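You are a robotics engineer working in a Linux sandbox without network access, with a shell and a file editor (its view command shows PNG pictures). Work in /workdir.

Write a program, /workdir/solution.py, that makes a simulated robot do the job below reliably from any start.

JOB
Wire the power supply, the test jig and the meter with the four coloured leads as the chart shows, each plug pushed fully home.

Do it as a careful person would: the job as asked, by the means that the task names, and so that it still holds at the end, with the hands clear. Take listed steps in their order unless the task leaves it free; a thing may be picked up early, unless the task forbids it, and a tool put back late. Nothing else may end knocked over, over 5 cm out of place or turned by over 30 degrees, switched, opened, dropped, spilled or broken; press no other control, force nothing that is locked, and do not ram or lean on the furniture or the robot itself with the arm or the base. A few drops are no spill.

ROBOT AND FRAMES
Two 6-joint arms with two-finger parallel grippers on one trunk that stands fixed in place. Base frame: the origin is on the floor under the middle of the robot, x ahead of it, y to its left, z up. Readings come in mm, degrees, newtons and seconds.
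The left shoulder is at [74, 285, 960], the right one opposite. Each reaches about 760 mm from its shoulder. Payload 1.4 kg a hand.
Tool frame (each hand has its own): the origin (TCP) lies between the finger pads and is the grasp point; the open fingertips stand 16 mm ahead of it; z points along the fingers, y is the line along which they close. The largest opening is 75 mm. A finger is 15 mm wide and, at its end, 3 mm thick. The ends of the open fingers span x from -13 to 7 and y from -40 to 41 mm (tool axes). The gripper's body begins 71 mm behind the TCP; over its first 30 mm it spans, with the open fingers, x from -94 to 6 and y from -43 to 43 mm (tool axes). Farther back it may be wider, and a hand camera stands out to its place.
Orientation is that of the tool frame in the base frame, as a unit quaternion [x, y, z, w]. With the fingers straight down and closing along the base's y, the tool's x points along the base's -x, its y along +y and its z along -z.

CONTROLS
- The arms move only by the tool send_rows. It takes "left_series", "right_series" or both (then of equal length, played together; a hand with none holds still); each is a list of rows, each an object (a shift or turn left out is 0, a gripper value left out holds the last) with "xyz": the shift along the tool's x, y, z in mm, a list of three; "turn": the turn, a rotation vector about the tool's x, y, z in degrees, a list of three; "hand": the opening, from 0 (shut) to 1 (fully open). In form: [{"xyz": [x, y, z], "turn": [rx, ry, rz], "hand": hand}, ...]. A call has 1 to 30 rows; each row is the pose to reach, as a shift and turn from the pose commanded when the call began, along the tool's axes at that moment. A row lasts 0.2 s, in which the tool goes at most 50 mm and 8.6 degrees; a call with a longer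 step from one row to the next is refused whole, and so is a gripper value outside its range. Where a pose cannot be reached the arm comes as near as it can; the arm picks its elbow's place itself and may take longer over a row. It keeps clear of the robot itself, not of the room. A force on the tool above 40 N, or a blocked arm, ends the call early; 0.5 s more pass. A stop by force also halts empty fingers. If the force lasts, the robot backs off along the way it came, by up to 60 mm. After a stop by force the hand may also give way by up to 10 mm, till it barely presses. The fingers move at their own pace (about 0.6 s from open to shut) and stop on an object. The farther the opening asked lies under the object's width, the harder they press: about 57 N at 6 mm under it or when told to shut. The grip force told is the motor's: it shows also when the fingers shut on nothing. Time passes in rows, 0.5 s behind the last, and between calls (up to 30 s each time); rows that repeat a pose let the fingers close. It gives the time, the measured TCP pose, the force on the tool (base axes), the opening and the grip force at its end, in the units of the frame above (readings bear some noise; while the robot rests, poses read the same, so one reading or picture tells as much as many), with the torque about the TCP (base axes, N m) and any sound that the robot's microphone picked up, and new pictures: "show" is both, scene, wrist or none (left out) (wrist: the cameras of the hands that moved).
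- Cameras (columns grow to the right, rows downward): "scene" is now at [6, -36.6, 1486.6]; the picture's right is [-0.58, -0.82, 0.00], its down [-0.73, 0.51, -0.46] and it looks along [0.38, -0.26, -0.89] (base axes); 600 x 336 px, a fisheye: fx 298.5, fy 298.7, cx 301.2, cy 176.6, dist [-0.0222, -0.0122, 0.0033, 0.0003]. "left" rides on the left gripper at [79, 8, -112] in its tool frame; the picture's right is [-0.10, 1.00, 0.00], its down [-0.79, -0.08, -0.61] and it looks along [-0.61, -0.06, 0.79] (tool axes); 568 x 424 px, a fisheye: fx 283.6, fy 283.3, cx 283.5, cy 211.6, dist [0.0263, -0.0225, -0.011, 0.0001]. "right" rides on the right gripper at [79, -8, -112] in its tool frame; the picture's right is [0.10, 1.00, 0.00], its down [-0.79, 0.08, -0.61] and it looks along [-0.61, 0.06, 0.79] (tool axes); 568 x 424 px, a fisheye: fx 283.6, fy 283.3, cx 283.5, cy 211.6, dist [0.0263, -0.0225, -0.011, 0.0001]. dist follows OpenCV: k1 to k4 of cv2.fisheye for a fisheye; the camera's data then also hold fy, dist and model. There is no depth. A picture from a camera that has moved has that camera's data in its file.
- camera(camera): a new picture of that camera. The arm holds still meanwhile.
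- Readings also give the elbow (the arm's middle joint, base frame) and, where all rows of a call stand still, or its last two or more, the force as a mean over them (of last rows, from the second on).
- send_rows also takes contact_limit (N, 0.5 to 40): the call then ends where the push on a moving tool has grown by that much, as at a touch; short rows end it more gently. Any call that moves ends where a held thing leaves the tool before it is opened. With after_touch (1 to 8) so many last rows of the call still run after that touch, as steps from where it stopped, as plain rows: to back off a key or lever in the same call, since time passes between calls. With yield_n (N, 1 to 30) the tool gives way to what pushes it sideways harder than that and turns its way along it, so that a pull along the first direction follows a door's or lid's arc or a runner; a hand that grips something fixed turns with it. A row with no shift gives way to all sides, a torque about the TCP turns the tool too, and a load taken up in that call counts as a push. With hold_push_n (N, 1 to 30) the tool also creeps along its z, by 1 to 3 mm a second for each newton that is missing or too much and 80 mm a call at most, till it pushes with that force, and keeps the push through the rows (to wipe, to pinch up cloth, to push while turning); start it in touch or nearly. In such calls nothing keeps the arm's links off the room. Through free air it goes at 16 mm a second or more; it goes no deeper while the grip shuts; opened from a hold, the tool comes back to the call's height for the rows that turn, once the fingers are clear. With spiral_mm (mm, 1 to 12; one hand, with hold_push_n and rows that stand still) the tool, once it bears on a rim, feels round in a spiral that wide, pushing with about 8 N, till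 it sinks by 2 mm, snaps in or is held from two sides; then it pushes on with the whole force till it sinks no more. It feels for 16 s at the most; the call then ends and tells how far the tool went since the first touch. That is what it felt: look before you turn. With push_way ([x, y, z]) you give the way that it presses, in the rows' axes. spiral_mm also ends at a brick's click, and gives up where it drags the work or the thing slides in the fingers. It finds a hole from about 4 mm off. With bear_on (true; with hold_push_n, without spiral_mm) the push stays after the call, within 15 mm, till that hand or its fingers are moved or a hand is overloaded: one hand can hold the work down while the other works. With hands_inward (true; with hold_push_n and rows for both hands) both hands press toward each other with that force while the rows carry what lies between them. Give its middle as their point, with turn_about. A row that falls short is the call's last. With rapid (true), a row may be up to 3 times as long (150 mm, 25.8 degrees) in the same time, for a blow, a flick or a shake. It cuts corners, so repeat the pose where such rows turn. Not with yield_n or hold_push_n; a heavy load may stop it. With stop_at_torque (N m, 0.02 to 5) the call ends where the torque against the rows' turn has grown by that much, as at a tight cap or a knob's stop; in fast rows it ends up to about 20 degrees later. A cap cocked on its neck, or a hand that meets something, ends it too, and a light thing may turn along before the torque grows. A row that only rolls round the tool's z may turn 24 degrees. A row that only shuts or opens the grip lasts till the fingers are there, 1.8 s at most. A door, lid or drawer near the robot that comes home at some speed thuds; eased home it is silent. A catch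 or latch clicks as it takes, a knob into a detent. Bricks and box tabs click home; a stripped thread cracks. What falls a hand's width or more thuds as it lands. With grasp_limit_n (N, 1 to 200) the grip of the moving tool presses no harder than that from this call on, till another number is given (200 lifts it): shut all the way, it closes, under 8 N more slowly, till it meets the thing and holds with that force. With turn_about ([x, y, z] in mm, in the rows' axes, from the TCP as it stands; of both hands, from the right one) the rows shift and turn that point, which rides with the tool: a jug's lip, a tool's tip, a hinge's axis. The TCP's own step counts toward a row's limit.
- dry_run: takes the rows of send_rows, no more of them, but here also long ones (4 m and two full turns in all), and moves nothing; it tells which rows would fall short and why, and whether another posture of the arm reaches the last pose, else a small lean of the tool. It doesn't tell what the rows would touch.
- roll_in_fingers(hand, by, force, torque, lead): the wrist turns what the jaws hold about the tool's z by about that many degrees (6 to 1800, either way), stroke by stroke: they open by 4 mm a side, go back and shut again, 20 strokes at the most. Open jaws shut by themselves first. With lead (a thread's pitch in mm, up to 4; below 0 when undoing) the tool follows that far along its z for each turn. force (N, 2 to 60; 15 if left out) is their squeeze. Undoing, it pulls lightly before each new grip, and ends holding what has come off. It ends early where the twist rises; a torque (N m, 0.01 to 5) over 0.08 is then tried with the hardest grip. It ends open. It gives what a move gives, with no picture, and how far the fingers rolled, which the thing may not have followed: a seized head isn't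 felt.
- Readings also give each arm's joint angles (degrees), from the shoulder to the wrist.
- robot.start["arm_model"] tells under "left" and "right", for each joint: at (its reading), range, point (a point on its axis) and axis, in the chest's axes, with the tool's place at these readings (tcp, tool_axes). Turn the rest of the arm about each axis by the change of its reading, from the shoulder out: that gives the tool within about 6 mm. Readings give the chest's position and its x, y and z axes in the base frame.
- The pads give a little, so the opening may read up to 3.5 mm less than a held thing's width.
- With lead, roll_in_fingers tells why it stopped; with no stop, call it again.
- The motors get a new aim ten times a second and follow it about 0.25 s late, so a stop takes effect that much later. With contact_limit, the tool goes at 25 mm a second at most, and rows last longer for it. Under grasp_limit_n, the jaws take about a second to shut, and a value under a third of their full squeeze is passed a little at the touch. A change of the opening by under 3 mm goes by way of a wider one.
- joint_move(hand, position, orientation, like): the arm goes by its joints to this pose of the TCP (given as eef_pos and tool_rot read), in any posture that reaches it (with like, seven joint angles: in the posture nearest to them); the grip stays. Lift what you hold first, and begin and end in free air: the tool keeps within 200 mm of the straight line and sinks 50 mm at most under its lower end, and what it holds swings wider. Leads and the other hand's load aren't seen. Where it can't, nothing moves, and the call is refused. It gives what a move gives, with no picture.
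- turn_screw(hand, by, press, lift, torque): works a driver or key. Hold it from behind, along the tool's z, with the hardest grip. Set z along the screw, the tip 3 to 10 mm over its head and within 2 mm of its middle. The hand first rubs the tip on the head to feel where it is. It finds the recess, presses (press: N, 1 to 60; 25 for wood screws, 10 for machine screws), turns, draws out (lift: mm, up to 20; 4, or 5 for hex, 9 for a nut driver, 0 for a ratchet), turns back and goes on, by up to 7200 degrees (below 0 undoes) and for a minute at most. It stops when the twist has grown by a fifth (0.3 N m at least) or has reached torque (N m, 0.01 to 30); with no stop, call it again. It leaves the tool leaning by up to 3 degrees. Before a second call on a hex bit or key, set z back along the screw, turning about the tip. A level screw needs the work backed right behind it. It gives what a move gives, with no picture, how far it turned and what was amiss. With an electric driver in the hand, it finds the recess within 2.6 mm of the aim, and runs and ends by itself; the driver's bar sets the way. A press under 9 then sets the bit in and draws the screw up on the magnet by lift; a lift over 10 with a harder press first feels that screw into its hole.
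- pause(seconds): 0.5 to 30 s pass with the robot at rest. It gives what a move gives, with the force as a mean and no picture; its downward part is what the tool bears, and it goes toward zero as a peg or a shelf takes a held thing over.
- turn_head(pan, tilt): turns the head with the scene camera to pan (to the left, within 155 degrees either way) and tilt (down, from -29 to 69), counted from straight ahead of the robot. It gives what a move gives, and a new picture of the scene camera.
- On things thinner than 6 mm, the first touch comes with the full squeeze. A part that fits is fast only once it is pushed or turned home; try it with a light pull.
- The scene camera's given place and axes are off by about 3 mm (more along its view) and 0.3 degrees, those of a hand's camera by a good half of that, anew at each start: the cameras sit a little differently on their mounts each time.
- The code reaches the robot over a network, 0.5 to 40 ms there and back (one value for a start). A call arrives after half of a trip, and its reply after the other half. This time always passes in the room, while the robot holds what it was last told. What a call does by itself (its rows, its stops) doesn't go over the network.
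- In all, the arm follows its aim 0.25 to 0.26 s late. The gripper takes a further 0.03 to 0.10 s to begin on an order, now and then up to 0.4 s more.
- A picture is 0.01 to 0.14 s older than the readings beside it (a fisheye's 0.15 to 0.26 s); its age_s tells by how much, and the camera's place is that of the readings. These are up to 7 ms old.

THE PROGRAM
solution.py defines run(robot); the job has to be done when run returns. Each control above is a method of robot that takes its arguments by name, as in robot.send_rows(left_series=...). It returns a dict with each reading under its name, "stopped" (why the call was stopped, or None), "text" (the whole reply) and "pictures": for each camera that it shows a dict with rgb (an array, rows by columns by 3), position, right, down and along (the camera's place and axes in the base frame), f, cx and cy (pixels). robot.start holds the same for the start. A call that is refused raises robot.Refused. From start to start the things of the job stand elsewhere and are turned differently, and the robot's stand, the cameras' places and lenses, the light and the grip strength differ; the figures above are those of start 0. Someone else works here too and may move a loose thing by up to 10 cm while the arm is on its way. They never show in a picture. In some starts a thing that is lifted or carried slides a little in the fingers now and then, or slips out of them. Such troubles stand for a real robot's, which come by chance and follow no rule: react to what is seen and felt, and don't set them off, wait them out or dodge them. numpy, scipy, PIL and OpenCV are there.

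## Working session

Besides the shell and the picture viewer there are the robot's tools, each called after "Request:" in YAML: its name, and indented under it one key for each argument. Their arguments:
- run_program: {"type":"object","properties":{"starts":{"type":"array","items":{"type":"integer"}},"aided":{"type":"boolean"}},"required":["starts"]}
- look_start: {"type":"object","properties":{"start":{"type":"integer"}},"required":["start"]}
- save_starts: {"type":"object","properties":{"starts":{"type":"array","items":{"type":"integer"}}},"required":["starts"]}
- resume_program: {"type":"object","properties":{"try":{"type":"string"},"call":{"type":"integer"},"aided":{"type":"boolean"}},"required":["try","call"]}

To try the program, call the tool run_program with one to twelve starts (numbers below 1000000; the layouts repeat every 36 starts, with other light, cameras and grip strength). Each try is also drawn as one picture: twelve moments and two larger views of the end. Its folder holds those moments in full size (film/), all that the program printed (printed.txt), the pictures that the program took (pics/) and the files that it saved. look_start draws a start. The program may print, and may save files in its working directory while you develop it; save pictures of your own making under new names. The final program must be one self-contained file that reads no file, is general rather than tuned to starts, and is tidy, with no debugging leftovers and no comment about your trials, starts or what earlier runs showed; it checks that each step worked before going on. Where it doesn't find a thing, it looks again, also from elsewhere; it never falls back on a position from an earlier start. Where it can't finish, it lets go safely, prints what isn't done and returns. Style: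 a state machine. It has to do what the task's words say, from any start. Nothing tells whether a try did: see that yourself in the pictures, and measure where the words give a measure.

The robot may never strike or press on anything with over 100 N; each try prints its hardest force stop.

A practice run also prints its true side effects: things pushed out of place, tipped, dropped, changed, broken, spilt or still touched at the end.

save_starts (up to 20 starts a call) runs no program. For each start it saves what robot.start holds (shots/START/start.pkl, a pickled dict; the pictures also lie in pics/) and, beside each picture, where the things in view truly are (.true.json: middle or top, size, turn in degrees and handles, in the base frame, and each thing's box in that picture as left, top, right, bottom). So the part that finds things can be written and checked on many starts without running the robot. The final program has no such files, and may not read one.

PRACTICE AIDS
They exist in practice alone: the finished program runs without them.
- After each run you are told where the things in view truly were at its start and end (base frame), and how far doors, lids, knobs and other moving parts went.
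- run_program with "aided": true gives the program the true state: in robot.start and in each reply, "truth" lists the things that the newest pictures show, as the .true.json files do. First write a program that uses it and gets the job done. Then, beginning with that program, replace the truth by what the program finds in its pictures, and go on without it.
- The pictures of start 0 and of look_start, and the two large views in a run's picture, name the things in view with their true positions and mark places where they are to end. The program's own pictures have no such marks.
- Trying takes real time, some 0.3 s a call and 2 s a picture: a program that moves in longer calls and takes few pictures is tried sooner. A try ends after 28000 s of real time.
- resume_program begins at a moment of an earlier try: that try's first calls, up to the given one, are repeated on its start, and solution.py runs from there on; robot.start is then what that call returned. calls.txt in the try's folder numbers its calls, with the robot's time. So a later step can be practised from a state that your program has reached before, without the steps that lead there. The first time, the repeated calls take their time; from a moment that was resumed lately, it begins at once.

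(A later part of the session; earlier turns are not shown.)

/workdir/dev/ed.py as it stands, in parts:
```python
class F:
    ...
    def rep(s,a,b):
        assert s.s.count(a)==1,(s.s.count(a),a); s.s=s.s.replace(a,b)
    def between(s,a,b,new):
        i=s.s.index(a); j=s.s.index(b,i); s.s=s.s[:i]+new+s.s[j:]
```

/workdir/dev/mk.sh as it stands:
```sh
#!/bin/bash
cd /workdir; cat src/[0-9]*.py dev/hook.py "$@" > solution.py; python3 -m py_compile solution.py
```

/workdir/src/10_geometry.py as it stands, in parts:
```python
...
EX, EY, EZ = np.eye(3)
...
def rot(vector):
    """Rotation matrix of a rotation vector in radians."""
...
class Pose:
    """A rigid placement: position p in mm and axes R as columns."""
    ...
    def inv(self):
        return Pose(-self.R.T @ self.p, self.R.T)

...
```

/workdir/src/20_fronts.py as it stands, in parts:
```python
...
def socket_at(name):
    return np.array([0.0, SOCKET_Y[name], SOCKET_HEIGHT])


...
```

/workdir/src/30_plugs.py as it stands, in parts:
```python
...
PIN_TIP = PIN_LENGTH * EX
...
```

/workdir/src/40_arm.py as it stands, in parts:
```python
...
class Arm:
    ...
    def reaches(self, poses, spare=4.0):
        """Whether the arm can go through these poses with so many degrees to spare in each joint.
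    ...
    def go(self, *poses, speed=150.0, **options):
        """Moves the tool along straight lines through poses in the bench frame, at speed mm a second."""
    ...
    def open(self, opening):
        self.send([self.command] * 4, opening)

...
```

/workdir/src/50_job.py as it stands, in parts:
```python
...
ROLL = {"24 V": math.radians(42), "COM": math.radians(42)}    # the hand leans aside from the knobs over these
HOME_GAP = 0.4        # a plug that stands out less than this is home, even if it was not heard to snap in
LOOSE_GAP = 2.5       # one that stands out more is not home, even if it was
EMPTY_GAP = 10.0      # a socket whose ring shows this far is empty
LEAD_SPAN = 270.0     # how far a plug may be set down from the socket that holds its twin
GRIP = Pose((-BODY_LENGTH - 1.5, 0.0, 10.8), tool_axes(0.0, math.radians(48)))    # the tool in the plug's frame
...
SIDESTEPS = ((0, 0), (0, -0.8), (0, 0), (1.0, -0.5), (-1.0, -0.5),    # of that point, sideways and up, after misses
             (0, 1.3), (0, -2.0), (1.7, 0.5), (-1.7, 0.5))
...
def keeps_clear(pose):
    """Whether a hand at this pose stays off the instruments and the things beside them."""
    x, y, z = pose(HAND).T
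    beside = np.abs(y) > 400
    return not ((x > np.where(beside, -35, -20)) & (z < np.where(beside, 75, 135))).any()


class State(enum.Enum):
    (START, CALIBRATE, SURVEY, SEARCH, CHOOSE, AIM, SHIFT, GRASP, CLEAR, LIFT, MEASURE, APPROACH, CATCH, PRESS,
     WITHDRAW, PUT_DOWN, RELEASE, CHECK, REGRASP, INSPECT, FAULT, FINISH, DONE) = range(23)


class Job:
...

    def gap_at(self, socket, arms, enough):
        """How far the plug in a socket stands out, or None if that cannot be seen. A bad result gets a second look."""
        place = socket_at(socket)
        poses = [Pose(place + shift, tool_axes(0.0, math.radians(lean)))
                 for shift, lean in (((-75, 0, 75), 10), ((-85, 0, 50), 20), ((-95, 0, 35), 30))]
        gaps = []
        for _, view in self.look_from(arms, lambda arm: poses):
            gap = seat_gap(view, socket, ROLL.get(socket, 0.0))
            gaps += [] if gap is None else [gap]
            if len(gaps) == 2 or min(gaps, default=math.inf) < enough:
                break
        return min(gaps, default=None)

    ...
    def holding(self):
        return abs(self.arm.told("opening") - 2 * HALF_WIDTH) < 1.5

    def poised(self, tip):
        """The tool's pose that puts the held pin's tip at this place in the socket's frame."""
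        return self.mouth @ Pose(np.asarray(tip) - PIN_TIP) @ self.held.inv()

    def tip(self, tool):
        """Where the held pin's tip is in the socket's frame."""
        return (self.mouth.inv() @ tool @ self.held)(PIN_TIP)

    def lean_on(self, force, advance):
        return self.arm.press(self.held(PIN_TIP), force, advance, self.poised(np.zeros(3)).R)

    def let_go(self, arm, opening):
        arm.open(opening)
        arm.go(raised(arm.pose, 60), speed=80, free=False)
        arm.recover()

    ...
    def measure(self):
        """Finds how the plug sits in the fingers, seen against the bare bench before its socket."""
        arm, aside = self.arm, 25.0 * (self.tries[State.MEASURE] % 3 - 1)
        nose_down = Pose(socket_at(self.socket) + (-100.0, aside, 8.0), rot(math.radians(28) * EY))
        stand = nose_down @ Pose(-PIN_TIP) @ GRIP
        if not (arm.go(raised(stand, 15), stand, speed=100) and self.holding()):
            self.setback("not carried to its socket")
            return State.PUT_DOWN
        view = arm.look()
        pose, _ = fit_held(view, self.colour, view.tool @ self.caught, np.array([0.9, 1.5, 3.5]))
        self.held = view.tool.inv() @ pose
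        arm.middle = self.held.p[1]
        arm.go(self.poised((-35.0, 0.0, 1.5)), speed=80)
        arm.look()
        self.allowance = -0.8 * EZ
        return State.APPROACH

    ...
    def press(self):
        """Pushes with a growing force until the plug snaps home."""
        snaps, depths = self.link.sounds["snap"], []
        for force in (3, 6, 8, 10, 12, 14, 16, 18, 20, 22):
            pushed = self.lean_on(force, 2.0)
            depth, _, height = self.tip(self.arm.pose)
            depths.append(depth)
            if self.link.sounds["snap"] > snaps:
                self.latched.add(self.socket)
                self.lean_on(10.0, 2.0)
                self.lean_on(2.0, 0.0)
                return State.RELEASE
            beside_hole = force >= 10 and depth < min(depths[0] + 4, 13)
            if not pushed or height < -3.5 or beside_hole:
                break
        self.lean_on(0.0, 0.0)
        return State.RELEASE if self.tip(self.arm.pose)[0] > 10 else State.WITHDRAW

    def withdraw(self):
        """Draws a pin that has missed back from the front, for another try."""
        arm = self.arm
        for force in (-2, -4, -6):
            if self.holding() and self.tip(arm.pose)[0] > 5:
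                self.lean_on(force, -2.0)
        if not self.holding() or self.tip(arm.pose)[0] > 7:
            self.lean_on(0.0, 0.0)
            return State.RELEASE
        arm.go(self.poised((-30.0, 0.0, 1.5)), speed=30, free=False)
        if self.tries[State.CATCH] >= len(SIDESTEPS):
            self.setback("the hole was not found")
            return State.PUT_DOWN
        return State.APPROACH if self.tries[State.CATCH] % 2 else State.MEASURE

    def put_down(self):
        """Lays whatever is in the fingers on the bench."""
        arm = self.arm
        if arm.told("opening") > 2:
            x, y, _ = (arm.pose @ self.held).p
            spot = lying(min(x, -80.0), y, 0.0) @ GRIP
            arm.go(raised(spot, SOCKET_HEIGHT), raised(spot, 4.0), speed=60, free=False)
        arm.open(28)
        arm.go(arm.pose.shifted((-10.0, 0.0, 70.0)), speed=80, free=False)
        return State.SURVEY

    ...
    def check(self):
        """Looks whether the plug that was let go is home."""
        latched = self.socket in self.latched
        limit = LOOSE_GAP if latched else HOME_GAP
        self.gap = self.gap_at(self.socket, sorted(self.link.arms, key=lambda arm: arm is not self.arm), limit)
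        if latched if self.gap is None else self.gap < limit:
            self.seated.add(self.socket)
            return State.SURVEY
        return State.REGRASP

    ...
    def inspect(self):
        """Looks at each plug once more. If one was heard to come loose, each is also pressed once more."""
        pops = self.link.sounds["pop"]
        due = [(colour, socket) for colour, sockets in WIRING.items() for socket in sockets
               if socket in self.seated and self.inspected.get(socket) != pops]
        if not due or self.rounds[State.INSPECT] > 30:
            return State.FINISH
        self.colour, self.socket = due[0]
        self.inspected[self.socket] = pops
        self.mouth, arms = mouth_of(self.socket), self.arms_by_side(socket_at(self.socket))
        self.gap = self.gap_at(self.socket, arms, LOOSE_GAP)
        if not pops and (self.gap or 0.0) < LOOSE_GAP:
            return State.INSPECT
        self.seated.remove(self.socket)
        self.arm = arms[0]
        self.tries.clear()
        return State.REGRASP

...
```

```bash
cd /workdir && cat dev/resume.py; echo ------; cat dev/resume2.py; echo ------; cat dev/hook.py; echo -----; cat dev/trace.py; echo -----; cat dev/x_scramble.py; ls runs | tail -30
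```

```text
exec(open('/workdir/dev/lib.py').read())
# resume.py RUN CALL STATE : builds solution.py that goes on after that call
import subprocess,re
L=load(sys.argv[1]); i=int(sys.argv[2]); S=L[0][2]
j=[r['job'] for _,_,r in L[:i+1] if 'job' in r][-1]
if 'seated' not in j:
    done={r['job']['socket'] for _,_,r in L[:i+1] if 'snap' in str(r.get('heard'))}
    j=dict(seated=done,latched=done,sounds={s:sum(s in str(r.get('heard')) for _,_,r in L[:i+1]) for s in('snap','pop')})
st={k:v for k,v in S.items() if k not in('pictures','truth')}
st['pictures']={c:dict(p,rgb=np.zeros((4,4,3),np.uint8)) for c,p in S['pictures'].items()}
data=pickle.dumps((st,L[i][2]['state'],{k:j[k] for k in('seated','latched','sounds')}),0)
open('/workdir/dev/_resume.py','w').write('''
class _R:
    def __init__(s,r,st): s._r=r; s.start=st
    def __getattr__(s,n): return getattr(s._r,n)
def run(robot):
    st,A,j=pickle.loads(%r)
    job=Job(_R(robot,st)); job.seated,job.latched=set(j['seated']),set(j['latched']); job.link.sounds.update(j['sounds'])
    for a in job.link.arms:
        s=A[a.side]; a.bench=job.bench=Pose(*s['bench']); a.errors=s['errors']; a.friction.band=s['band']; a.friction.bias=s['bias']
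        a.covariance=s.get('cov',a.covariance*0.03); a.middle=s.get('middle',0.0); a.adrift=True
    job.link.call('pause',seconds=0.5)
    for a in job.link.arms: a.recover()
    job.start=lambda: State.%s
    try:
        if '_extra' in globals(): _extra(job)
        job.run()
    except Exception: say(_tb.format_exc()); raise
    finally: savelog()
'''%(data,sys.argv[3]))
subprocess.run(['/workdir/dev/mk.sh','dev/trace.py','dev/_resume.py']+sys.argv[4:])
------
exec(open('/workdir/dev/lib.py').read())
# resume2.py LOGRUN "seated,seated" [extra.py] : builds solution.py that starts anew (calibrating) from a resumed moment
import subprocess
L=load(sys.argv[1]); S=L[0][2]
st={k:v for k,v in S.items() if k not in('pictures','truth')}
st['pictures']={c:dict(p,rgb=np.zeros((4,4,3),np.uint8)) for c,p in S['pictures'].items()}
seated=set(s for s in sys.argv[2].split(',') if s)
data=pickle.dumps((st,seated),0)
open('/workdir/dev/_resume.py','w').write('''
class _R:
    def __init__(s,r,st): s._r=r; s.start=st
    def __getattr__(s,n): return getattr(s._r,n)
def run(robot):
    st,seated=pickle.loads(%r)
    job=Job(_R(robot,st)); job.seated,job.latched=set(seated),set(seated)
    for a in job.link.arms: a.adrift=True; a.bench=Pose((490,-50,740))
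    job.link.call('pause',seconds=0.5)
    for a in job.link.arms: a.recover()
    try:
        if '_extra' in globals(): _extra(job)
        job.run()
    except Exception: say(_tb.format_exc()); raise
    finally: savelog()
'''%(data,))
subprocess.run(['/workdir/dev/mk.sh','dev/trace.py','dev/_resume.py']+sys.argv[3:])
------
import pickle
LOG=[]
_call=Link.call
def _logged(self,name,**kw):
    r=_call(self,name,**kw)
    d=dict(r)
    d['state']={a.side:dict(q=a.joints.copy(),pose=(a.pose.p,a.pose.R),errors=a.errors.copy(),cov=a.covariance.copy(),middle=a.middle,band=a.friction.band.copy(),bias=a.friction.bias.copy(),bench=(a.bench.p,a.bench.R),mount=(a.mount.p,a.mount.R)) for a in self.arms}
    if not LOG: LOG.append(('start',{},self.robot.start))
    LOG.append((name,kw,d)); return r
_send=Arm.send
def _send2(self,*a,**k):
    ok=_send(self,*a,**k); LOG[-1][2]['lag']=(self.side,self.lag,ok); return ok
Arm.send=_send2
Link.call=_logged
_look=Arm.look
def _look2(self,*a,**k):
    v=_look(self,*a,**k); LOG[-1][2]['view']=(v.pose.p,v.pose.R,v.located); return v
Arm.look=_look2
def note(**k): LOG[-1][2].setdefault('note',{}).update(k)
def savelog(): pickle.dump(LOG,open('log.pkl','wb'))
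np.set_printoptions(precision=2,suppress=True,linewidth=200)
def begin(robot):
    link=Link(robot)
    for a in link.arms: a.go(Pose([200,a.sign*520,1000],tool_axes(a.sign*0.8,0)),speed=200)
    v=View(link.call('turn_head',pan=0,tilt=55)['pictures']['scene']); B=locate_bench(v)
    for a in link.arms: a.bench=B
    return link,B
-----
import time as _time, traceback as _tb, builtins as _b
_out=open('trace.txt','w')
def say(*a): _b.print(*a,file=_out,flush=True)
def print(*a): say('>>>',*a); _b.print(*a)
_J=[None]
def _f(x,n=1): return '['+' '.join('%.*f'%(n,v) for v in np.ravel(x))+']'
def _truth(job):
    for n,k,r in LOG[::-1]:
        if r.get('truth'): return r['truth']
    return []
_step=Job.step
def _step2(self,state):
    _J[0]=self; i0=len(LOG); t0=_time.process_time()
    say('==',state.name,self.colour,self.socket,self.arm and self.arm.side,'i',i0)
    nxt=_step(self,state)
    for i in range(i0,len(LOG)):
        n,k,r=LOG[i]; r['job']=dict(seated=set(self.seated),latched=set(self.latched),sounds=dict(self.link.sounds),state=state.name,colour=self.colour,socket=self.socket,held=self.held and (self.held.p,self.held.R),plug=self.plug and (self.plug.p,self.plug.R))
        if n in('send_rows','joint_move'):
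            ex=[l[:150] for l in r['text'].split('\n') if not l.startswith(('left_','right_','chest','head','t:','stops so','left joints','right joints','heard: snap'))]
            if ex: say('   !',i,ex)
    a=self.arm
    if state.name=='SURVEY': say('   loose',{c:[_f(np.r_[p.p[:2],math.degrees(heading_of(p))],0) for p in ps] for c,ps in self.loose.items()})
    if state.name=='AIM' and self.view is not None: say('   clutter %.0f'%self.clutter(self.leads(),self.plug,BESIDE_PLUG),'behind %.0f'%self.clutter(self.leads(self.colour),self.plug,BEHIND_PLUG),'lean %.0f'%math.degrees(math.asin(self.view.tool.R[0,2])))
    if state.name=='SHIFT': say('   shifted to',_f(np.r_[self.plug.p[:2],math.degrees(heading_of(self.plug))],0))
    if state.name=='START': say('   bench',self.bench and self.bench.p)
    if state.name in('APPROACH','CATCH','PRESS'): say('   tip',_f(self.tip(a.pose)),'seen',_f(getattr(self,'seen',0)),'open',a.told('opening'))
    if state.name=='GRASP' and self.held: say('   held',_f((GRIP@self.held).p),'open',a.told('opening'))
    return nxt
Job.step=_step2
_fp=fit_plug
def fit_plug(vs,c,P,*a,**k):
    Q,s=_fp(vs,c,P,*a,**k); d=P.inv()@Q
    say('   fit_plug',c,_f(Q.p),'hd %.0f'%math.degrees(heading_of(Q)),'d',_f(d.p),_f(np.degrees(rotvec(d.R))),'share %.2f'%s,'loc',vs.located); note(P=(Q.p,Q.R),c=c); return Q,s
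_fh=fit_held
def fit_held(v,c,P,*a,**k):
    o=_fh(v,c,P,*a,**k); d=P.inv()@o[0]
    say('   fit_held',c,'tip',_f(d(PIN_TIP)-PIN_TIP),'pitch %.1f'%np.degrees(rotvec(d.R))[1],_f(o[1],2),'loc',v.located); note(P=(o[0].p,o[0].R),c=c); return o
_fps=find_plugs
def find_plugs(v,c,b):
    o=_fps(v,c,b); say('   find',c,' '.join('%.2f'%s+_f(np.r_[p.p[:2],math.degrees(heading_of(p))],0) for s,p in o[:5])); return o
_press=Arm.press
def _press2(self,p,F,*a):
    ok=_press(self,p,F,*a); say('     F',F,ok,_f(_J[0].tip(self.pose)),self.link.reply.get('heard','')); return ok
Arm.press=_press2
_look3=Arm.look
def _look4(self,*a,**k):
    before=self.pose; v=_look3(self,*a,**k); j=_J[0]
    say('     look',len(LOG)-1,v.located,_f(before.step_to(v.tool)*[1,1,1,57.3,57.3,57.3]),('tip '+_f(j.tip(v.tool))) if j.held and j.mouth and j.holding() else ''); return v
Arm.look=_look4
_sg=seat_gap
def seat_gap(v,s,r):
    g=_sg(v,s,r); say('   gap',s,g if g is None else round(float(g),1),v.located); note(socket=s); return g
_lt=Arm.lower_to
def _lt2(self,goal,*a,**k):
    i=len(LOG); ok=_lt(self,goal,*a,**k); say('   lower',ok,len(LOG)-i,_f(self.pose.p-goal.p)); return ok
Arm.lower_to=_lt2
def run(robot):
    try: Job(robot).run()
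    except Exception: say(_tb.format_exc()); raise
    finally: savelog()
-----
_calibrate=Job.calibrate
def _cal(self):
    st=_calibrate(self)
    rng=np.random.default_rng(int(abs(self.bench.p[0]*1000))%100000)
    self.survey()
    colours=list(rng.permutation(list(WIRING)))[:3]
    todo=[]
    for k,c in enumerate(colours):
        a=rng.uniform(0,2*math.pi); v=rng.uniform(70,100)*np.array([math.cos(a),math.sin(a),0])
        for p in self.loose.get(c,[]): todo.append((c,p,v if k==0 else None))
    for c,p,v in todo:
        self.colour,self.plug,self.socket=c,p,WIRING[c][0]
        arms=self.arms_by_side(p.p); self.arm,self.view=self.look_down(p(BODY_CENTRE),arms)
        if self.arm is None: continue
        q=self.plug_near(p(BODY_CENTRE),[self.view])
        if q is None: continue
        self.plug=q; spots=[]
        for n in range(12):
            if v is not None: s=lying(*(q.p+v*(1-n/12))[:2],heading_of(q))
            else:
                a=rng.uniform(0,2*math.pi); r=rng.uniform(40,100)
                s=lying(q.p[0]+r*math.cos(a),q.p[1]+r*math.sin(a),heading_of(q)+rng.uniform(-1.6,1.6))
            if on_bench(s([[22,0,0],[-45,0,0]]),self.bench).all() and self.bench(s.p)[0]>260: spots.append(s)
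        self.shifts=lambda: (True,[((-13.0,HALF_WIDTH),s) for s in spots])
        say('   scramble',c,_f(np.r_[q.p[:2],math.degrees(heading_of(q))],0))
        self.shift()
        say('   scrambled',c,_f(np.r_[self.plug.p[:2],math.degrees(heading_of(self.plug))],0))
        del self.shifts
    self.setbacks.clear(); self.missed.clear(); self.colour=self.socket=self.arm=self.plug=self.view=None
    return st
Job.calibrate=_cal
043_start735
043_start737
043_start744
043_start752
043_start753
043_start754
044_start756
044_start759
044_start762
044_start765
044_start768
044_start771
044_start774
044_start777
044_start780
044_start783
044_start786
044_start789
045_start757
045_start760
045_start763
045_start766
045_start769
045_start772
045_start774
045_start775
045_start777
045_start778
045_start781
045_start784
```

```bash
cd /workdir && grep -n "^== \|     F \|gap\|>>>" runs/045_start777/trace.txt | awk '/yellow/{p=1} p' | head -90; cat dev/show.py
```

```text
435:== AIM yellow A right i 628
440:== AIM yellow A right i 631
445:== AIM yellow A right i 634
450:== AIM yellow A right i 637
455:== GRASP yellow A right i 642
460:== CLEAR yellow A right i 652
461:== LIFT yellow A right i 654
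462:== MEASURE yellow A right i 655
466:== APPROACH yellow A right i 659
469:== CATCH yellow A right i 662
471:== PRESS yellow A right i 663
472:     F 3 True [6.5 -0.7 0.9] 
473:     F 6 True [11.1 -0.9 1.3] 
474:     F 8 True [13.3 -1.4 1.7] 
475:     F 10 True [14.2 -1.5 2.0] 
476:     F 12 True [15.2 -1.8 2.2] 
477:     F 14 True [18.5 -2.4 2.5] 
478:     F 16 True [20.9 -2.7 3.2] snap
479:     F 10.0 True [20.0 -2.6 2.1] 
480:     F 2.0 True [18.7 -2.6 1.4] 
482:== RELEASE yellow A right i 672
483:== CHECK yellow A right i 674
485:   gap A -0.5 True
486:== SURVEY yellow A right i 677
489:== CHOOSE yellow A right i 680
490:== AIM yellow VOLT right i 680
495:== SHIFT yellow VOLT right i 683
500:== AIM yellow VOLT right i 692
505:== SHIFT yellow VOLT right i 695
510:== AIM yellow VOLT right i 704
515:== GRASP yellow VOLT right i 709
520:== LIFT yellow VOLT right i 715
521:== MEASURE yellow VOLT right i 716
525:== APPROACH yellow VOLT right i 720
528:== APPROACH yellow VOLT right i 723
531:== APPROACH yellow VOLT right i 726
534:== CATCH yellow VOLT right i 729
536:== PRESS yellow VOLT right i 730
537:     F 3 True [4.8 -0.3 0.4] 
538:     F 6 True [8.7 -0.0 2.5] 
539:     F 8 True [12.4 -0.4 3.0] 
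540:     F 10 True [13.9 -0.7 3.2] 
541:     F 12 True [14.8 -0.4 3.7] 
542:     F 14 True [16.2 -0.5 4.3] 
543:     F 16 True [16.8 -0.9 4.4] 
544:     F 18 True [18.1 -0.8 5.1] 
545:     F 20 True [20.2 -0.8 5.5] 
546:     F 22 True [20.5 -0.9 5.8] 
547:     F 0.0 True [15.5 -1.4 1.5] 
549:== RELEASE yellow VOLT right i 741
550:== CHECK yellow VOLT right i 743
552:   gap VOLT 0.1 True
553:== SURVEY yellow VOLT right i 746
555:== INSPECT yellow VOLT right i 746
557:   gap 0 V 0.1 True
558:== INSPECT black 0 V right i 751
560:   gap IN - -0.6 True
561:== INSPECT black IN - right i 754
563:   gap 24 V -0.6 True
564:== INSPECT red 24 V right i 757
566:   gap IN + -0.3 True
567:== INSPECT red IN + right i 760
569:   gap C -0.1 True
570:== INSPECT blue C right i 765
572:   gap COM -0.4 True
573:== INSPECT blue COM right i 768
575:   gap A -0.5 True
576:== INSPECT yellow A right i 773
578:   gap VOLT 0.1 True
579:== INSPECT yellow VOLT right i 778
580:== FINISH yellow VOLT right i 778
exec(open('/workdir/dev/lib.py').read())
# show.py run i1 i2 ... : nearest picture at/after each call index
L=load(sys.argv[1]); ims=[]
for a in sys.argv[2:]:
    for i in range(int(a),len(L)):
        ps=L[i][2].get('pictures') or {}
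        if ps:
            cam,p=list(ps.items())[0]; im=np.asarray(p['rgb'])
            if cam=='scene': im=cv2.resize(im[110:300,120:480],None,fx=568/360,fy=568/360,interpolation=cv2.INTER_CUBIC); im=np.vstack([im,np.zeros((424-len(im),568,3),np.uint8)])
            else: im=im[::-1,::-1]
            im=bgr(im); cv2.putText(im,'%d %s'%(i,L[i][2].get('job',{}).get('state','')),(5,18),0,0.6,(0,255,255),2); ims.append(im); break
n=min(3,len(ims)) if len(ims)!=4 else 2
while len(ims)%n: ims.append(np.zeros_like(ims[0]))
cv2.imwrite('/workdir/v/a.png',np.vstack([np.hstack(ims[k:k+n]) for k in range(0,len(ims),n)]))
```

```bash
cd /workdir && python3 dev/show.py 045_start777 704 709 716 719 726 743 && tail -n +1 runs/045_start777/calls.txt | sed -n 700,745p | cut -c1-140
```

```text
700 1057.2 s send_rows
701 1059.2 s send_rows
702 1060.9 s send_rows
703 1063.2 s send_rows
704 1063.2 s dry_run
705 1066.2 s send_rows
706 1066.2 s camera
707 1066.7 s dry_run
708 1066.8 s dry_run
709 1070.9 s send_rows
710 1071.0 s camera
711 1073.1 s send_rows
712 1075.0 s send_rows
713 1077.2 s send_rows
714 1079.1 s send_rows
715 1081.6 s send_rows
716 1085.4 s send_rows
717 1085.4 s camera
718 1089.4 s send_rows
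719 1089.4 s camera
720 1091.6 s send_rows
721 1093.9 s send_rows
722 1093.9 s camera
723 1095.9 s send_rows
724 1098.2 s send_rows
725 1098.2 s camera
726 1100.2 s send_rows
727 1102.5 s send_rows
728 1102.5 s camera
729 1105.1 s send_rows
730 1106.8 s send_rows
731 1108.5 s send_rows
732 1110.0 s send_rows
733 1111.6 s send_rows
734 1113.1 s send_rows
735 1114.7 s send_rows
736 1116.2 s send_rows
737 1117.7 s send_rows
738 1119.2 s send_rows
739 1120.8 s send_rows
740 1123.9 s send_rows
741 1126.7 s send_rows
742 1129.6 s send_rows
743 1129.6 s dry_run
744 1132.8 s send_rows
745 1132.8 s camera
```

View /workdir/v/a.png

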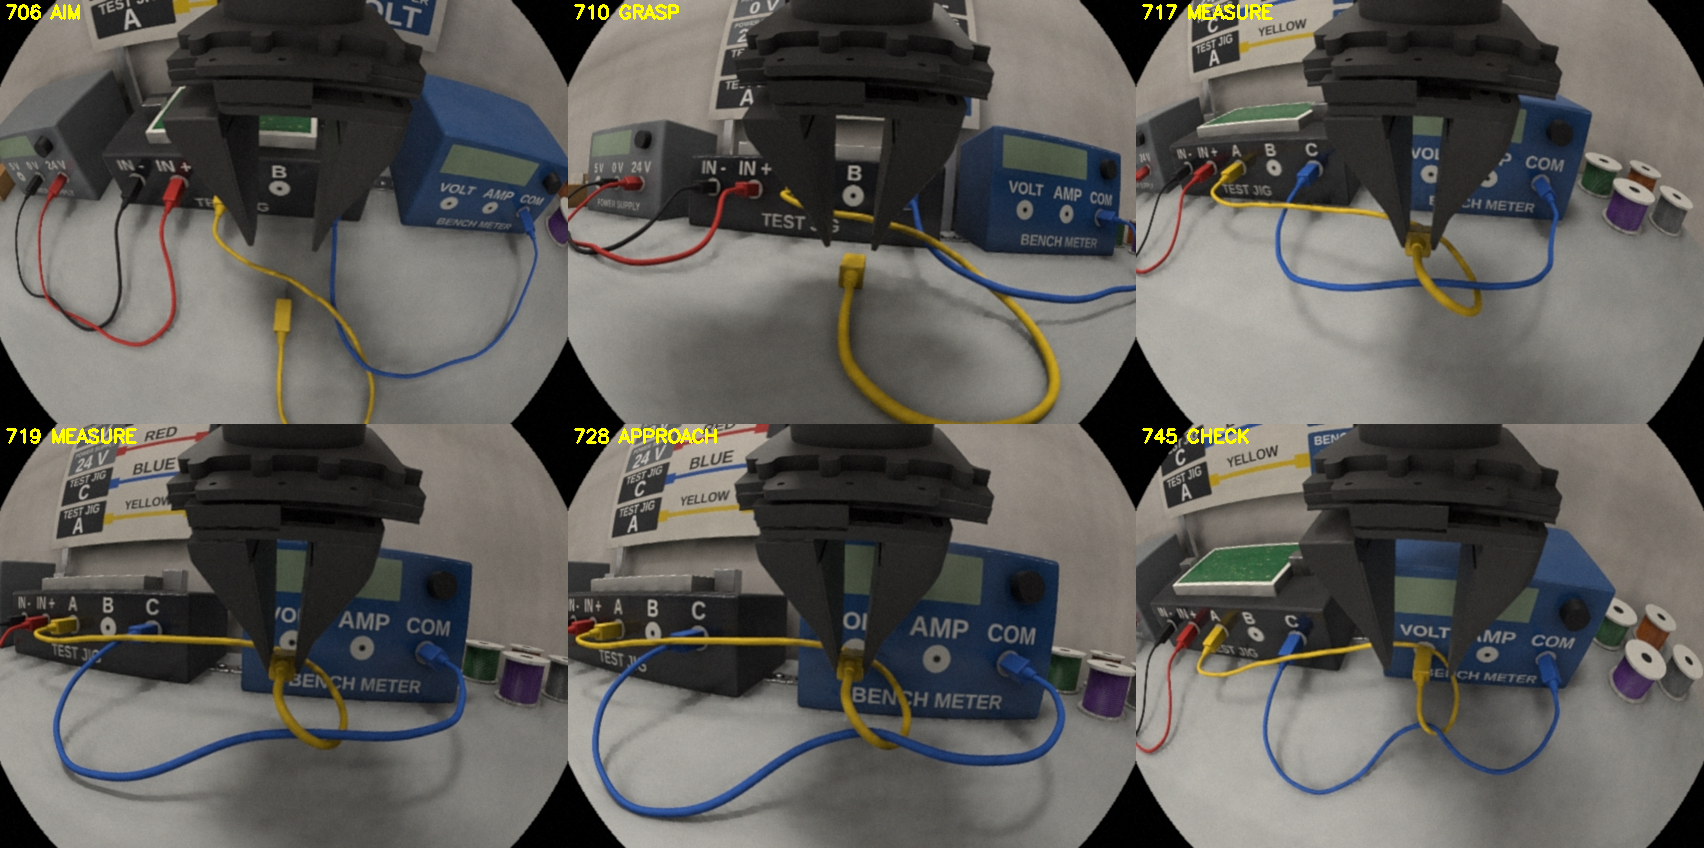

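```bash
cd /workdir && cp -r src bak/src_045 && cat > /tmp/e.py <<'EOF'
exec(open('/workdir/dev/ed.py').read())
with F('src/50_job.py') as f:
    f.rep('''HOME_GAP = 0.4        # a plug that stands out less than this is home, even if it was not heard to snap in
LOOSE_GAP = 2.5       # one that stands out more is not home, even if it was
''','''LOOSE_GAP = 2.5       # a plug that stands out more is not home, even if it was heard to snap in
''')
    f.rep('''     WITHDRAW, PUT_DOWN, RELEASE, CHECK, REGRASP, INSPECT, FAULT, FINISH, DONE) = range(23)''',
          '''     WITHDRAW, UNPLUG, PUT_DOWN, RELEASE, CHECK, REGRASP, INSPECT, FAULT, FINISH, DONE) = range(24)''')
    f.rep('''    def gap_at(self, socket, arms, enough):''','''    def gap_at(self, socket, arms):''')
    f.rep('''min(gaps, default=math.inf) < enough:''','''min(gaps, default=math.inf) < LOOSE_GAP:''')
    f.rep('''self.gap_at(self.socket, arms, LOOSE_GAP)''','''self.gap_at(self.socket, arms)''')
    f.rep('''    def let_go(self, arm, opening):''','''    def nose_down(self, shift, degrees):
        """The frame of a tilted plug whose pin's tip is this far from the present socket."""
        return Pose(socket_at(self.socket) + shift, rot(math.radians(degrees) * EY)) @ Pose(-PIN_TIP)

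    def draw_out(self, most):
        """Pulls the held pin back from the front with a growing force. Tells whether it came free."""
        for force in range(2, most + 1, 2):
            if self.holding() and self.tip(self.arm.pose)[0] > 5:
                self.lean_on(-force, -2.0)
        if not self.holding() or self.tip(self.arm.pose)[0] > 7:
            self.lean_on(0.0, 0.0)
            return False
        self.arm.go(self.poised((-30.0, 0.0, 1.5)), speed=30, free=False)
        return True

    def let_go(self, arm, opening):''')
    f.rep('''        nose_down = Pose(socket_at(self.socket) + (-100.0, aside, 8.0), rot(math.radians(28) * EY))
        stand = nose_down @ Pose(-PIN_TIP) @ GRIP
''','''        stand = self.nose_down((-100.0, aside, 8.0), 28) @ GRIP
''')
    f.between('''        return State.RELEASE if self.tip(self.arm.pose)[0] > 10 else State.WITHDRAW''','''        if self.tries[State.CATCH] >= len(SIDESTEPS):''',
'''        if self.tip(self.arm.pose)[0] < 10:
            return State.WITHDRAW
        jammed = self.socket not in self.latched and self.tries[State.REGRASP]
        return State.UNPLUG if jammed and not self.tries[State.UNPLUG] else State.RELEASE

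    def withdraw(self):
        """Draws a pin that has missed back from the front, for another try."""
        if not self.draw_out(6):
            return State.RELEASE
''')
    f.rep('''    def put_down(self):''','''    def unplug(self):
        """Pulls out a plug that will not snap home and tips it, so that a lead caught on its pin slides off."""
        arm = self.arm
        if not self.draw_out(20):
            return State.RELEASE
        for degrees in (70, 60, 50):
            tipped = self.nose_down((-150.0, 0.0, -10.0), degrees) @ self.held.inv()
            if keeps_clear(tipped) and arm.reaches([tipped]):
                arm.go(self.poised((-80.0, 0.0, 5.0)), tipped, speed=60, free=False)
                break
        return State.MEASURE

    def put_down(self):''')
    f.between('''        """Looks whether the plug that was let go is home."""''','''            self.seated.add(self.socket)''',
'''        """A plug that was let go is home if it was heard to snap in and is not seen to stand out."""
        self.gap = self.gap_at(self.socket, sorted(self.link.arms, key=lambda arm: arm is not self.arm))
        if self.socket in self.latched and (self.gap or 0.0) < LOOSE_GAP:
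''')
EOF
cat dev/ed.py; python3 /tmp/e.py; diff bak/src_045/50_job.py src/50_job.py
```

```text
class F:
    def __init__(s,n): s.n='/workdir/'+n; s.s=open(s.n).read()
    def __enter__(s): return s
    def __exit__(s,t,*a):
        if t is None: open(s.n,'w').write(s.s)
    def rep(s,a,b):
        assert s.s.count(a)==1,(s.s.count(a),a); s.s=s.s.replace(a,b)
    def between(s,a,b,new):
        i=s.s.index(a); j=s.s.index(b,i); s.s=s.s[:i]+new+s.s[j:]
5,6c5
< HOME_GAP = 0.4        # a plug that stands out less than this is home, even if it was not heard to snap in
< LOOSE_GAP = 2.5       # one that stands out more is not home, even if it was
---
> LOOSE_GAP = 2.5       # a plug that stands out more is not home, even if it was heard to snap in
57c56
<      WITHDRAW, PUT_DOWN, RELEASE, CHECK, REGRASP, INSPECT, FAULT, FINISH, DONE) = range(23)
---
>      WITHDRAW, UNPLUG, PUT_DOWN, RELEASE, CHECK, REGRASP, INSPECT, FAULT, FINISH, DONE) = range(24)
129c128
<     def gap_at(self, socket, arms, enough):
---
>     def gap_at(self, socket, arms):
138c137
<             if len(gaps) == 2 or min(gaps, default=math.inf) < enough:
---
>             if len(gaps) == 2 or min(gaps, default=math.inf) < LOOSE_GAP:
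183a183,197
>     def nose_down(self, shift, degrees):
>         """The frame of a tilted plug whose pin's tip is this far from the present socket."""
>         return Pose(socket_at(self.socket) + shift, rot(math.radians(degrees) * EY)) @ Pose(-PIN_TIP)
> 
>     def draw_out(self, most):
>         """Pulls the held pin back from the front with a growing force. Tells whether it came free."""
>         for force in range(2, most + 1, 2):
>             if self.holding() and self.tip(self.arm.pose)[0] > 5:
>                 self.lean_on(-force, -2.0)
>         if not self.holding() or self.tip(self.arm.pose)[0] > 7:
>             self.lean_on(0.0, 0.0)
>             return False
>         self.arm.go(self.poised((-30.0, 0.0, 1.5)), speed=30, free=False)
>         return True
> 
419,420c433
<         nose_down = Pose(socket_at(self.socket) + (-100.0, aside, 8.0), rot(math.radians(28) * EY))
<         stand = nose_down @ Pose(-PIN_TIP) @ GRIP
---
>         stand = self.nose_down((-100.0, aside, 8.0), 28) @ GRIP
475c488,491
<         return State.RELEASE if self.tip(self.arm.pose)[0] > 10 else State.WITHDRAW
---
>         if self.tip(self.arm.pose)[0] < 10:
>             return State.WITHDRAW
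>         jammed = self.socket not in self.latched and self.tries[State.REGRASP]
>         return State.UNPLUG if jammed and not self.tries[State.UNPLUG] else State.RELEASE
479,484c495
<         arm = self.arm
<         for force in (-2, -4, -6):
<             if self.holding() and self.tip(arm.pose)[0] > 5:
<                 self.lean_on(force, -2.0)
<         if not self.holding() or self.tip(arm.pose)[0] > 7:
<             self.lean_on(0.0, 0.0)
---
>         if not self.draw_out(6):
486d496
<         arm.go(self.poised((-30.0, 0.0, 1.5)), speed=30, free=False)
491a502,513
>     def unplug(self):
>         """Pulls out a plug that will not snap home and tips it, so that a lead caught on its pin slides off."""
>         arm = self.arm
>         if not self.draw_out(20):
>             return State.RELEASE
>         for degrees in (70, 60, 50):
>             tipped = self.nose_down((-150.0, 0.0, -10.0), degrees) @ self.held.inv()
>             if keeps_clear(tipped) and arm.reaches([tipped]):
>                 arm.go(self.poised((-80.0, 0.0, 5.0)), tipped, speed=60, free=False)
>                 break
>         return State.MEASURE
> 
511,515c533,535
<         """Looks whether the plug that was let go is home."""
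<         latched = self.socket in self.latched
<         limit = LOOSE_GAP if latched else HOME_GAP
<         self.gap = self.gap_at(self.socket, sorted(self.link.arms, key=lambda arm: arm is not self.arm), limit)
<         if latched if self.gap is None else self.gap < limit:
---
>         """A plug that was let go is home if it was heard to snap in and is not seen to stand out."""
>         self.gap = self.gap_at(self.socket, sorted(self.link.arms, key=lambda arm: arm is not self.arm))
>         if self.socket in self.latched and (self.gap or 0.0) < LOOSE_GAP:
552c572
<         self.gap = self.gap_at(self.socket, arms, LOOSE_GAP)
---
>         self.gap = self.gap_at(self.socket, arms)
```

```bash
cd /workdir && python3 dev/resume.py 045_start777 703 SURVEY && python3 -m pyflakes solution.py 2>/dev/null | head
```

```text
(no output)
```

Request:
resume_program:
  try: "045_start777"
  call: 703
  aided: true

```text
start 777: the program ran to its end; ended at 1326 s after 148 calls; force stops 0; side effects: none; picture: runs/046_start777/film.png
truly, at the start (base frame, mm): black test lead middle [206.0, 171.0, 730.0]; black plug middle [312.0, 251.0, 746.0], turned -87.0 degrees; black plug middle [319.0, 101.0, 747.0], turned -87.0 degrees; red test lead middle [344.0, 136.0, 743.0]; red plug middle [473.0, 214.0, 746.0], turned -109.0 degrees; red plug middle [424.0, 72.0, 746.0], turned -109.0 degrees; blue test lead middle [341.0, -18.0, 743.0]; blue plug middle [467.0, 30.0, 746.0], turned -103.0 degrees; blue plug middle [433.0, -116.0, 746.0], turned -103.0 degrees; yellow test lead middle [276.0, -246.0, 742.0]; yellow plug middle [408.0, -222.0, 746.0], turned -114.0 degrees; yellow plug middle [348.0, -360.0, 746.0], turned -114.0 degrees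; carton of crimps middle [545.0, 460.0, 760.0], turned -91.0 degrees; carton of cable ties middle [545.0, 545.0, 760.0], turned -93.0 degrees; carton of ferrules middle [630.0, 460.0, 770.0], turned -87.0 degrees; carton of test clips middle [630.0, 545.0, 770.0], turned -89.0 degrees
truly, at the end (base frame, mm): black test lead middle [424.0, 173.0, 758.0]; black plug middle [522.0, 275.0, 785.0], turned -90.0 degrees; black plug middle [523.0, 100.0, 785.0], turned -90.0 degrees; red test lead middle [423.0, 118.0, 759.0]; red plug middle [523.0, 220.0, 785.0], turned -90.0 degrees; red plug middle [523.0, 50.0, 785.0], turned -89.0 degrees; blue test lead middle [447.0, -192.0, 764.0]; blue plug middle [523.0, -100.0, 785.0], turned -90.0 degrees; blue plug middle [523.0, -330.0, 785.0], turned -90.0 degrees; yellow test lead middle [491.0, -147.0, 772.0]; yellow plug middle [523.0, -220.0, 785.0], turned -90.0 degrees; yellow plug middle [523.0, 0.0, 785.0], turned -89.0 degrees; spool of grey wire middle [545.0, -545.0, 763.0], turned -90.0 degrees; carton of cable ties middle [545.0, 545.0, 760.0], turned -93.0 degrees; carton of crimps middle [545.0, 460.0, 760.0], turned -91.0 degrees; spool of purple wire middle [545.0, -460.0, 763.0], turned -90.0 degrees
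```

```bash
cd /workdir && cat runs/046_start777/trace.txt | cut -c1-170 | head -130
```

```text
== START None None None i 4
   bench [538.52   1.18 741.67]
== SURVEY None None None i 4
   find yellow 0.39[-94 -63 7]
   loose {'yellow': ['[-94 -63 7]']}
== CHOOSE None None None i 8
== AIM yellow VOLT right i 8
     look 10 True [-0.2 0.4 -0.1 0.3 0.2 -0.1] 
   find yellow 0.65[-96 -61 7] 0.25[-87 -104 -112] 0.22[-162 -71 7] 0.21[-140 -127 -158] 0.20[-71 -44 75]
   fit_plug yellow [-94.6 -63.4 6.7] hd 2 d [0.7 -2.2 0.6] [0.7 2.6 -5.7] share 0.98 loc True
   clutter 2 behind 0 lean 0
== GRASP yellow VOLT right i 13
     look 14 True [0.2 0.8 0.1 -0.2 -0.1 0.1] 
   fit_plug yellow [-94.2 -63.1 6.5] hd 2 d [0.5 0.3 0.3] [2.7 0.2 0.3] share 0.98 loc True
   lower True 3 [0.1 -0.0 -0.3]
   held [-0.3 -0.2 0.4] open 11.7
== LIFT yellow VOLT right i 19
== MEASURE yellow VOLT right i 20
     look 21 True [-0.3 -1.4 0.2 -0.0 -0.0 -0.1] tip [-103.1 3.1 6.1]
   fit_held yellow tip [-0.0 -0.1 1.0] pitch -2.9 [0.54 0.70 0.71 0.73 0.31 0.51] loc True
     look 23 True [0.2 0.7 -0.1 0.1 -0.0 0.1] tip [-37.1 1.2 -1.9]
== APPROACH yellow VOLT right i 24
     look 26 True [0.2 0.3 0.4 0.0 -0.2 -0.0] tip [-6.4 2.3 -2.8]
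   tip [-6.6 2.1 -3.2] seen [-6.4 2.3 -2.8] open 11.7
== APPROACH yellow VOLT right i 27
     look 29 True [0.0 0.5 0.1 0.0 -0.1 0.1] tip [-3.9 1.3 -1.3]
   tip [-3.9 0.9 -1.4] seen [-3.9 1.3 -1.3] open 11.7
== APPROACH yellow VOLT right i 30
     look 32 True [-0.4 0.3 0.1 0.0 -0.1 0.1] tip [-5.1 -1.4 1.2]
   tip [-4.9 -1.7 1.0] seen [-5.1 -1.4 1.2] open 11.7
== APPROACH yellow VOLT right i 33
     look 35 True [0.2 0.1 -0.0 0.0 -0.1 0.0] tip [-5.0 0.3 1.6]
   tip [-5.1 0.3 1.6] seen [-5.0 0.3 1.6] open 11.7
== CATCH yellow VOLT right i 36
   tip [2.3 2.2 0.4] seen [-5.0 0.3 1.6] open 11.7
== PRESS yellow VOLT right i 37
     F 3 True [3.6 2.0 0.8] 
     F 6 True [7.5 0.6 2.3] 
     F 8 True [11.3 -0.2 3.2] 
     F 10 True [13.2 -0.5 3.3] 
     F 12 True [14.5 -0.2 3.8] 
     F 14 True [15.3 -0.6 4.1] 
     F 16 True [16.3 -0.5 4.9] 
     F 18 True [17.7 -0.7 5.3] 
     F 20 True [19.4 -0.4 5.8] 
     F 22 True [19.7 -0.3 6.0] 
     F 0.0 True [13.4 -1.5 1.8] 
   tip [13.4 -1.5 1.8] seen [-5.0 0.3 1.6] open 11.7
== RELEASE yellow VOLT right i 48
== CHECK yellow VOLT right i 50
     look 52 True [-0.7 -0.6 -0.0 -0.2 0.3 0.1] 
   gap VOLT 0.6 True
== REGRASP yellow VOLT right i 53
     look 54 True [0.2 -0.6 0.1 0.0 -0.1 -0.0] 
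== PRESS yellow VOLT right i 57
     F 3 True [14.2 0.4 -0.9] 
     F 6 True [15.0 0.2 0.2] 
     F 8 True [15.7 -0.0 0.5] 
     F 10 True [16.3 -0.1 1.2] 
     F 12 True [17.7 -0.2 1.5] 
     F 14 True [18.3 -0.4 2.2] 
     F 16 True [18.6 -0.7 2.3] 
     F 18 True [19.0 -0.7 2.7] 
     F 20 True [19.5 -0.9 3.0] 
     F 22 True [20.1 -1.0 3.8] 
     F 0.0 True [14.7 -1.4 -0.6] 
   tip [14.7 -1.4 -0.6] seen [-5.0 0.3 1.6] open 11.7
== UNPLUG yellow VOLT right i 68
     F -2 True [11.6 0.6 -0.1] 
     F -4 True [5.3 0.7 -0.8] 
     F -6 True [-25.5 -3.9 -27.1] 
== MEASURE yellow VOLT right i 75
     look 76 True [-0.4 -0.4 -0.0 0.0 0.0 0.0] tip [-101.0 25.2 4.9]
   fit_held yellow tip [-0.0 0.5 1.5] pitch -1.5 [0.68 0.45 0.49 0.34 0.48 0.40] loc True
     look 78 True [0.6 0.4 0.3 0.1 -0.1 0.0] tip [-36.6 0.9 -2.0]
== APPROACH yellow VOLT right i 79
     look 81 True [0.4 -0.1 0.4 -0.1 -0.1 0.1] tip [-3.8 1.4 -1.4]
   tip [-4.0 1.5 -1.8] seen [-3.8 1.4 -1.4] open 11.7
== APPROACH yellow VOLT right i 82
     look 84 True [0.3 -0.3 0.2 -0.1 -0.1 0.0] tip [-6.1 -0.0 -1.3]
   tip [-6.3 0.2 -1.4] seen [-6.1 -0.0 -1.3] open 11.7
== CATCH yellow VOLT right i 85
   tip [3.6 -2.8 -5.1] seen [-6.1 -0.0 -1.3] open 11.7
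== WITHDRAW yellow VOLT right i 86
== MEASURE yellow VOLT right i 87
     look 88 True [-0.2 -1.9 -0.0 -0.0 0.1 -0.3] tip [-96.7 -23.3 7.9]
   fit_held yellow tip [-0.0 0.6 1.4] pitch -1.5 [0.69 0.38 0.47 0.32 0.44 0.38] loc True
     look 90 True [0.1 0.3 -0.2 0.0 -0.0 0.0] tip [-35.9 -1.0 -1.4]
== APPROACH yellow VOLT right i 91
     look 93 True [0.2 0.5 0.1 -0.0 -0.1 0.1] tip [-4.8 0.0 -0.7]
   tip [-4.9 -0.4 -0.8] seen [-4.8 0.0 -0.7] open 11.7
== APPROACH yellow VOLT right i 94
     look 96 True [0.1 0.2 0.1 -0.0 -0.1 0.1] tip [-4.7 1.7 0.6]
   tip [-4.8 1.5 0.5] seen [-4.7 1.7 0.6] open 11.7
== APPROACH yellow VOLT right i 97
     look 99 True [0.2 0.4 0.2 0.0 -0.1 0.1] tip [-2.9 -0.2 0.1]
   tip [-3.1 -0.6 -0.1] seen [-2.9 -0.2 0.1] open 11.7
== CATCH yellow VOLT right i 100
   tip [5.6 0.1 0.1] seen [-2.9 -0.2 0.1] open 11.7
== PRESS yellow VOLT right i 101
     F 3 True [8.4 0.4 1.2] 
     F 6 True [12.8 0.5 1.8] 
     F 8 True [14.2 0.4 2.3] 
     F 10 True [14.8 -0.1 2.8] 
     F 12 True [15.8 -0.4 3.2] 
     F 14 True [16.8 -0.5 3.5] 
     F 16 True [20.2 -0.7 4.3] snap
     F 10.0 True [19.9 -0.8 2.5] 
     F 2.0 True [18.7 -1.0 1.2] 
   tip [18.7 -1.0 1.2] seen [-2.9 -0.2 0.1] open 11.7
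== RELEASE yellow VOLT right i 110
== CHECK yellow VOLT right i 112
     look 114 True [-0.7 -0.2 -0.3 -0.1 0.3 0.0] 
   gap VOLT -0.6 True
== SURVEY yellow VOLT right i 115
   loose {'yellow': ['[-94 -63 7]']}
== INSPECT yellow VOLT right i 115
     look 119 True [-1.3 -0.2 -0.6 -0.1 0.4 0.0] 
   gap 0 V 0.1 True
== INSPECT black 0 V right i 120
     look 122 True [0.1 0.3 -0.4 0.0 0.2 -0.1] 
   gap IN - -0.6 True
== INSPECT black IN - right i 123
     look 125 True [-1.0 -0.5 -1.0 0.0 0.4 -0.1] 
   gap 24 V -0.9 True
== INSPECT red 24 V right i 126
     look 128 True [0.2 0.2 0.0 -0.1 0.1 -0.0] 
   gap IN + -0.3 True
== INSPECT red IN + right i 129
     look 133 True [-0.9 -0.5 -0.3 -0.1 0.4 -0.1] 
```

```bash
cd /workdir && sed -i 's/if not self.draw_out(20):/if not self.draw_out(12):/' src/50_job.py && cat src/[0-9]*.py > solution.py && python3 -m py_compile solution.py && awk 'length>120' solution.py | wc -l && grep -n "pickle\|open(\"\|open('\|truth\|HOME_GAP" solution.py; cp solution.py bak/v047.py; wc -l solution.py
```

```text
0
1554 solution.py
```

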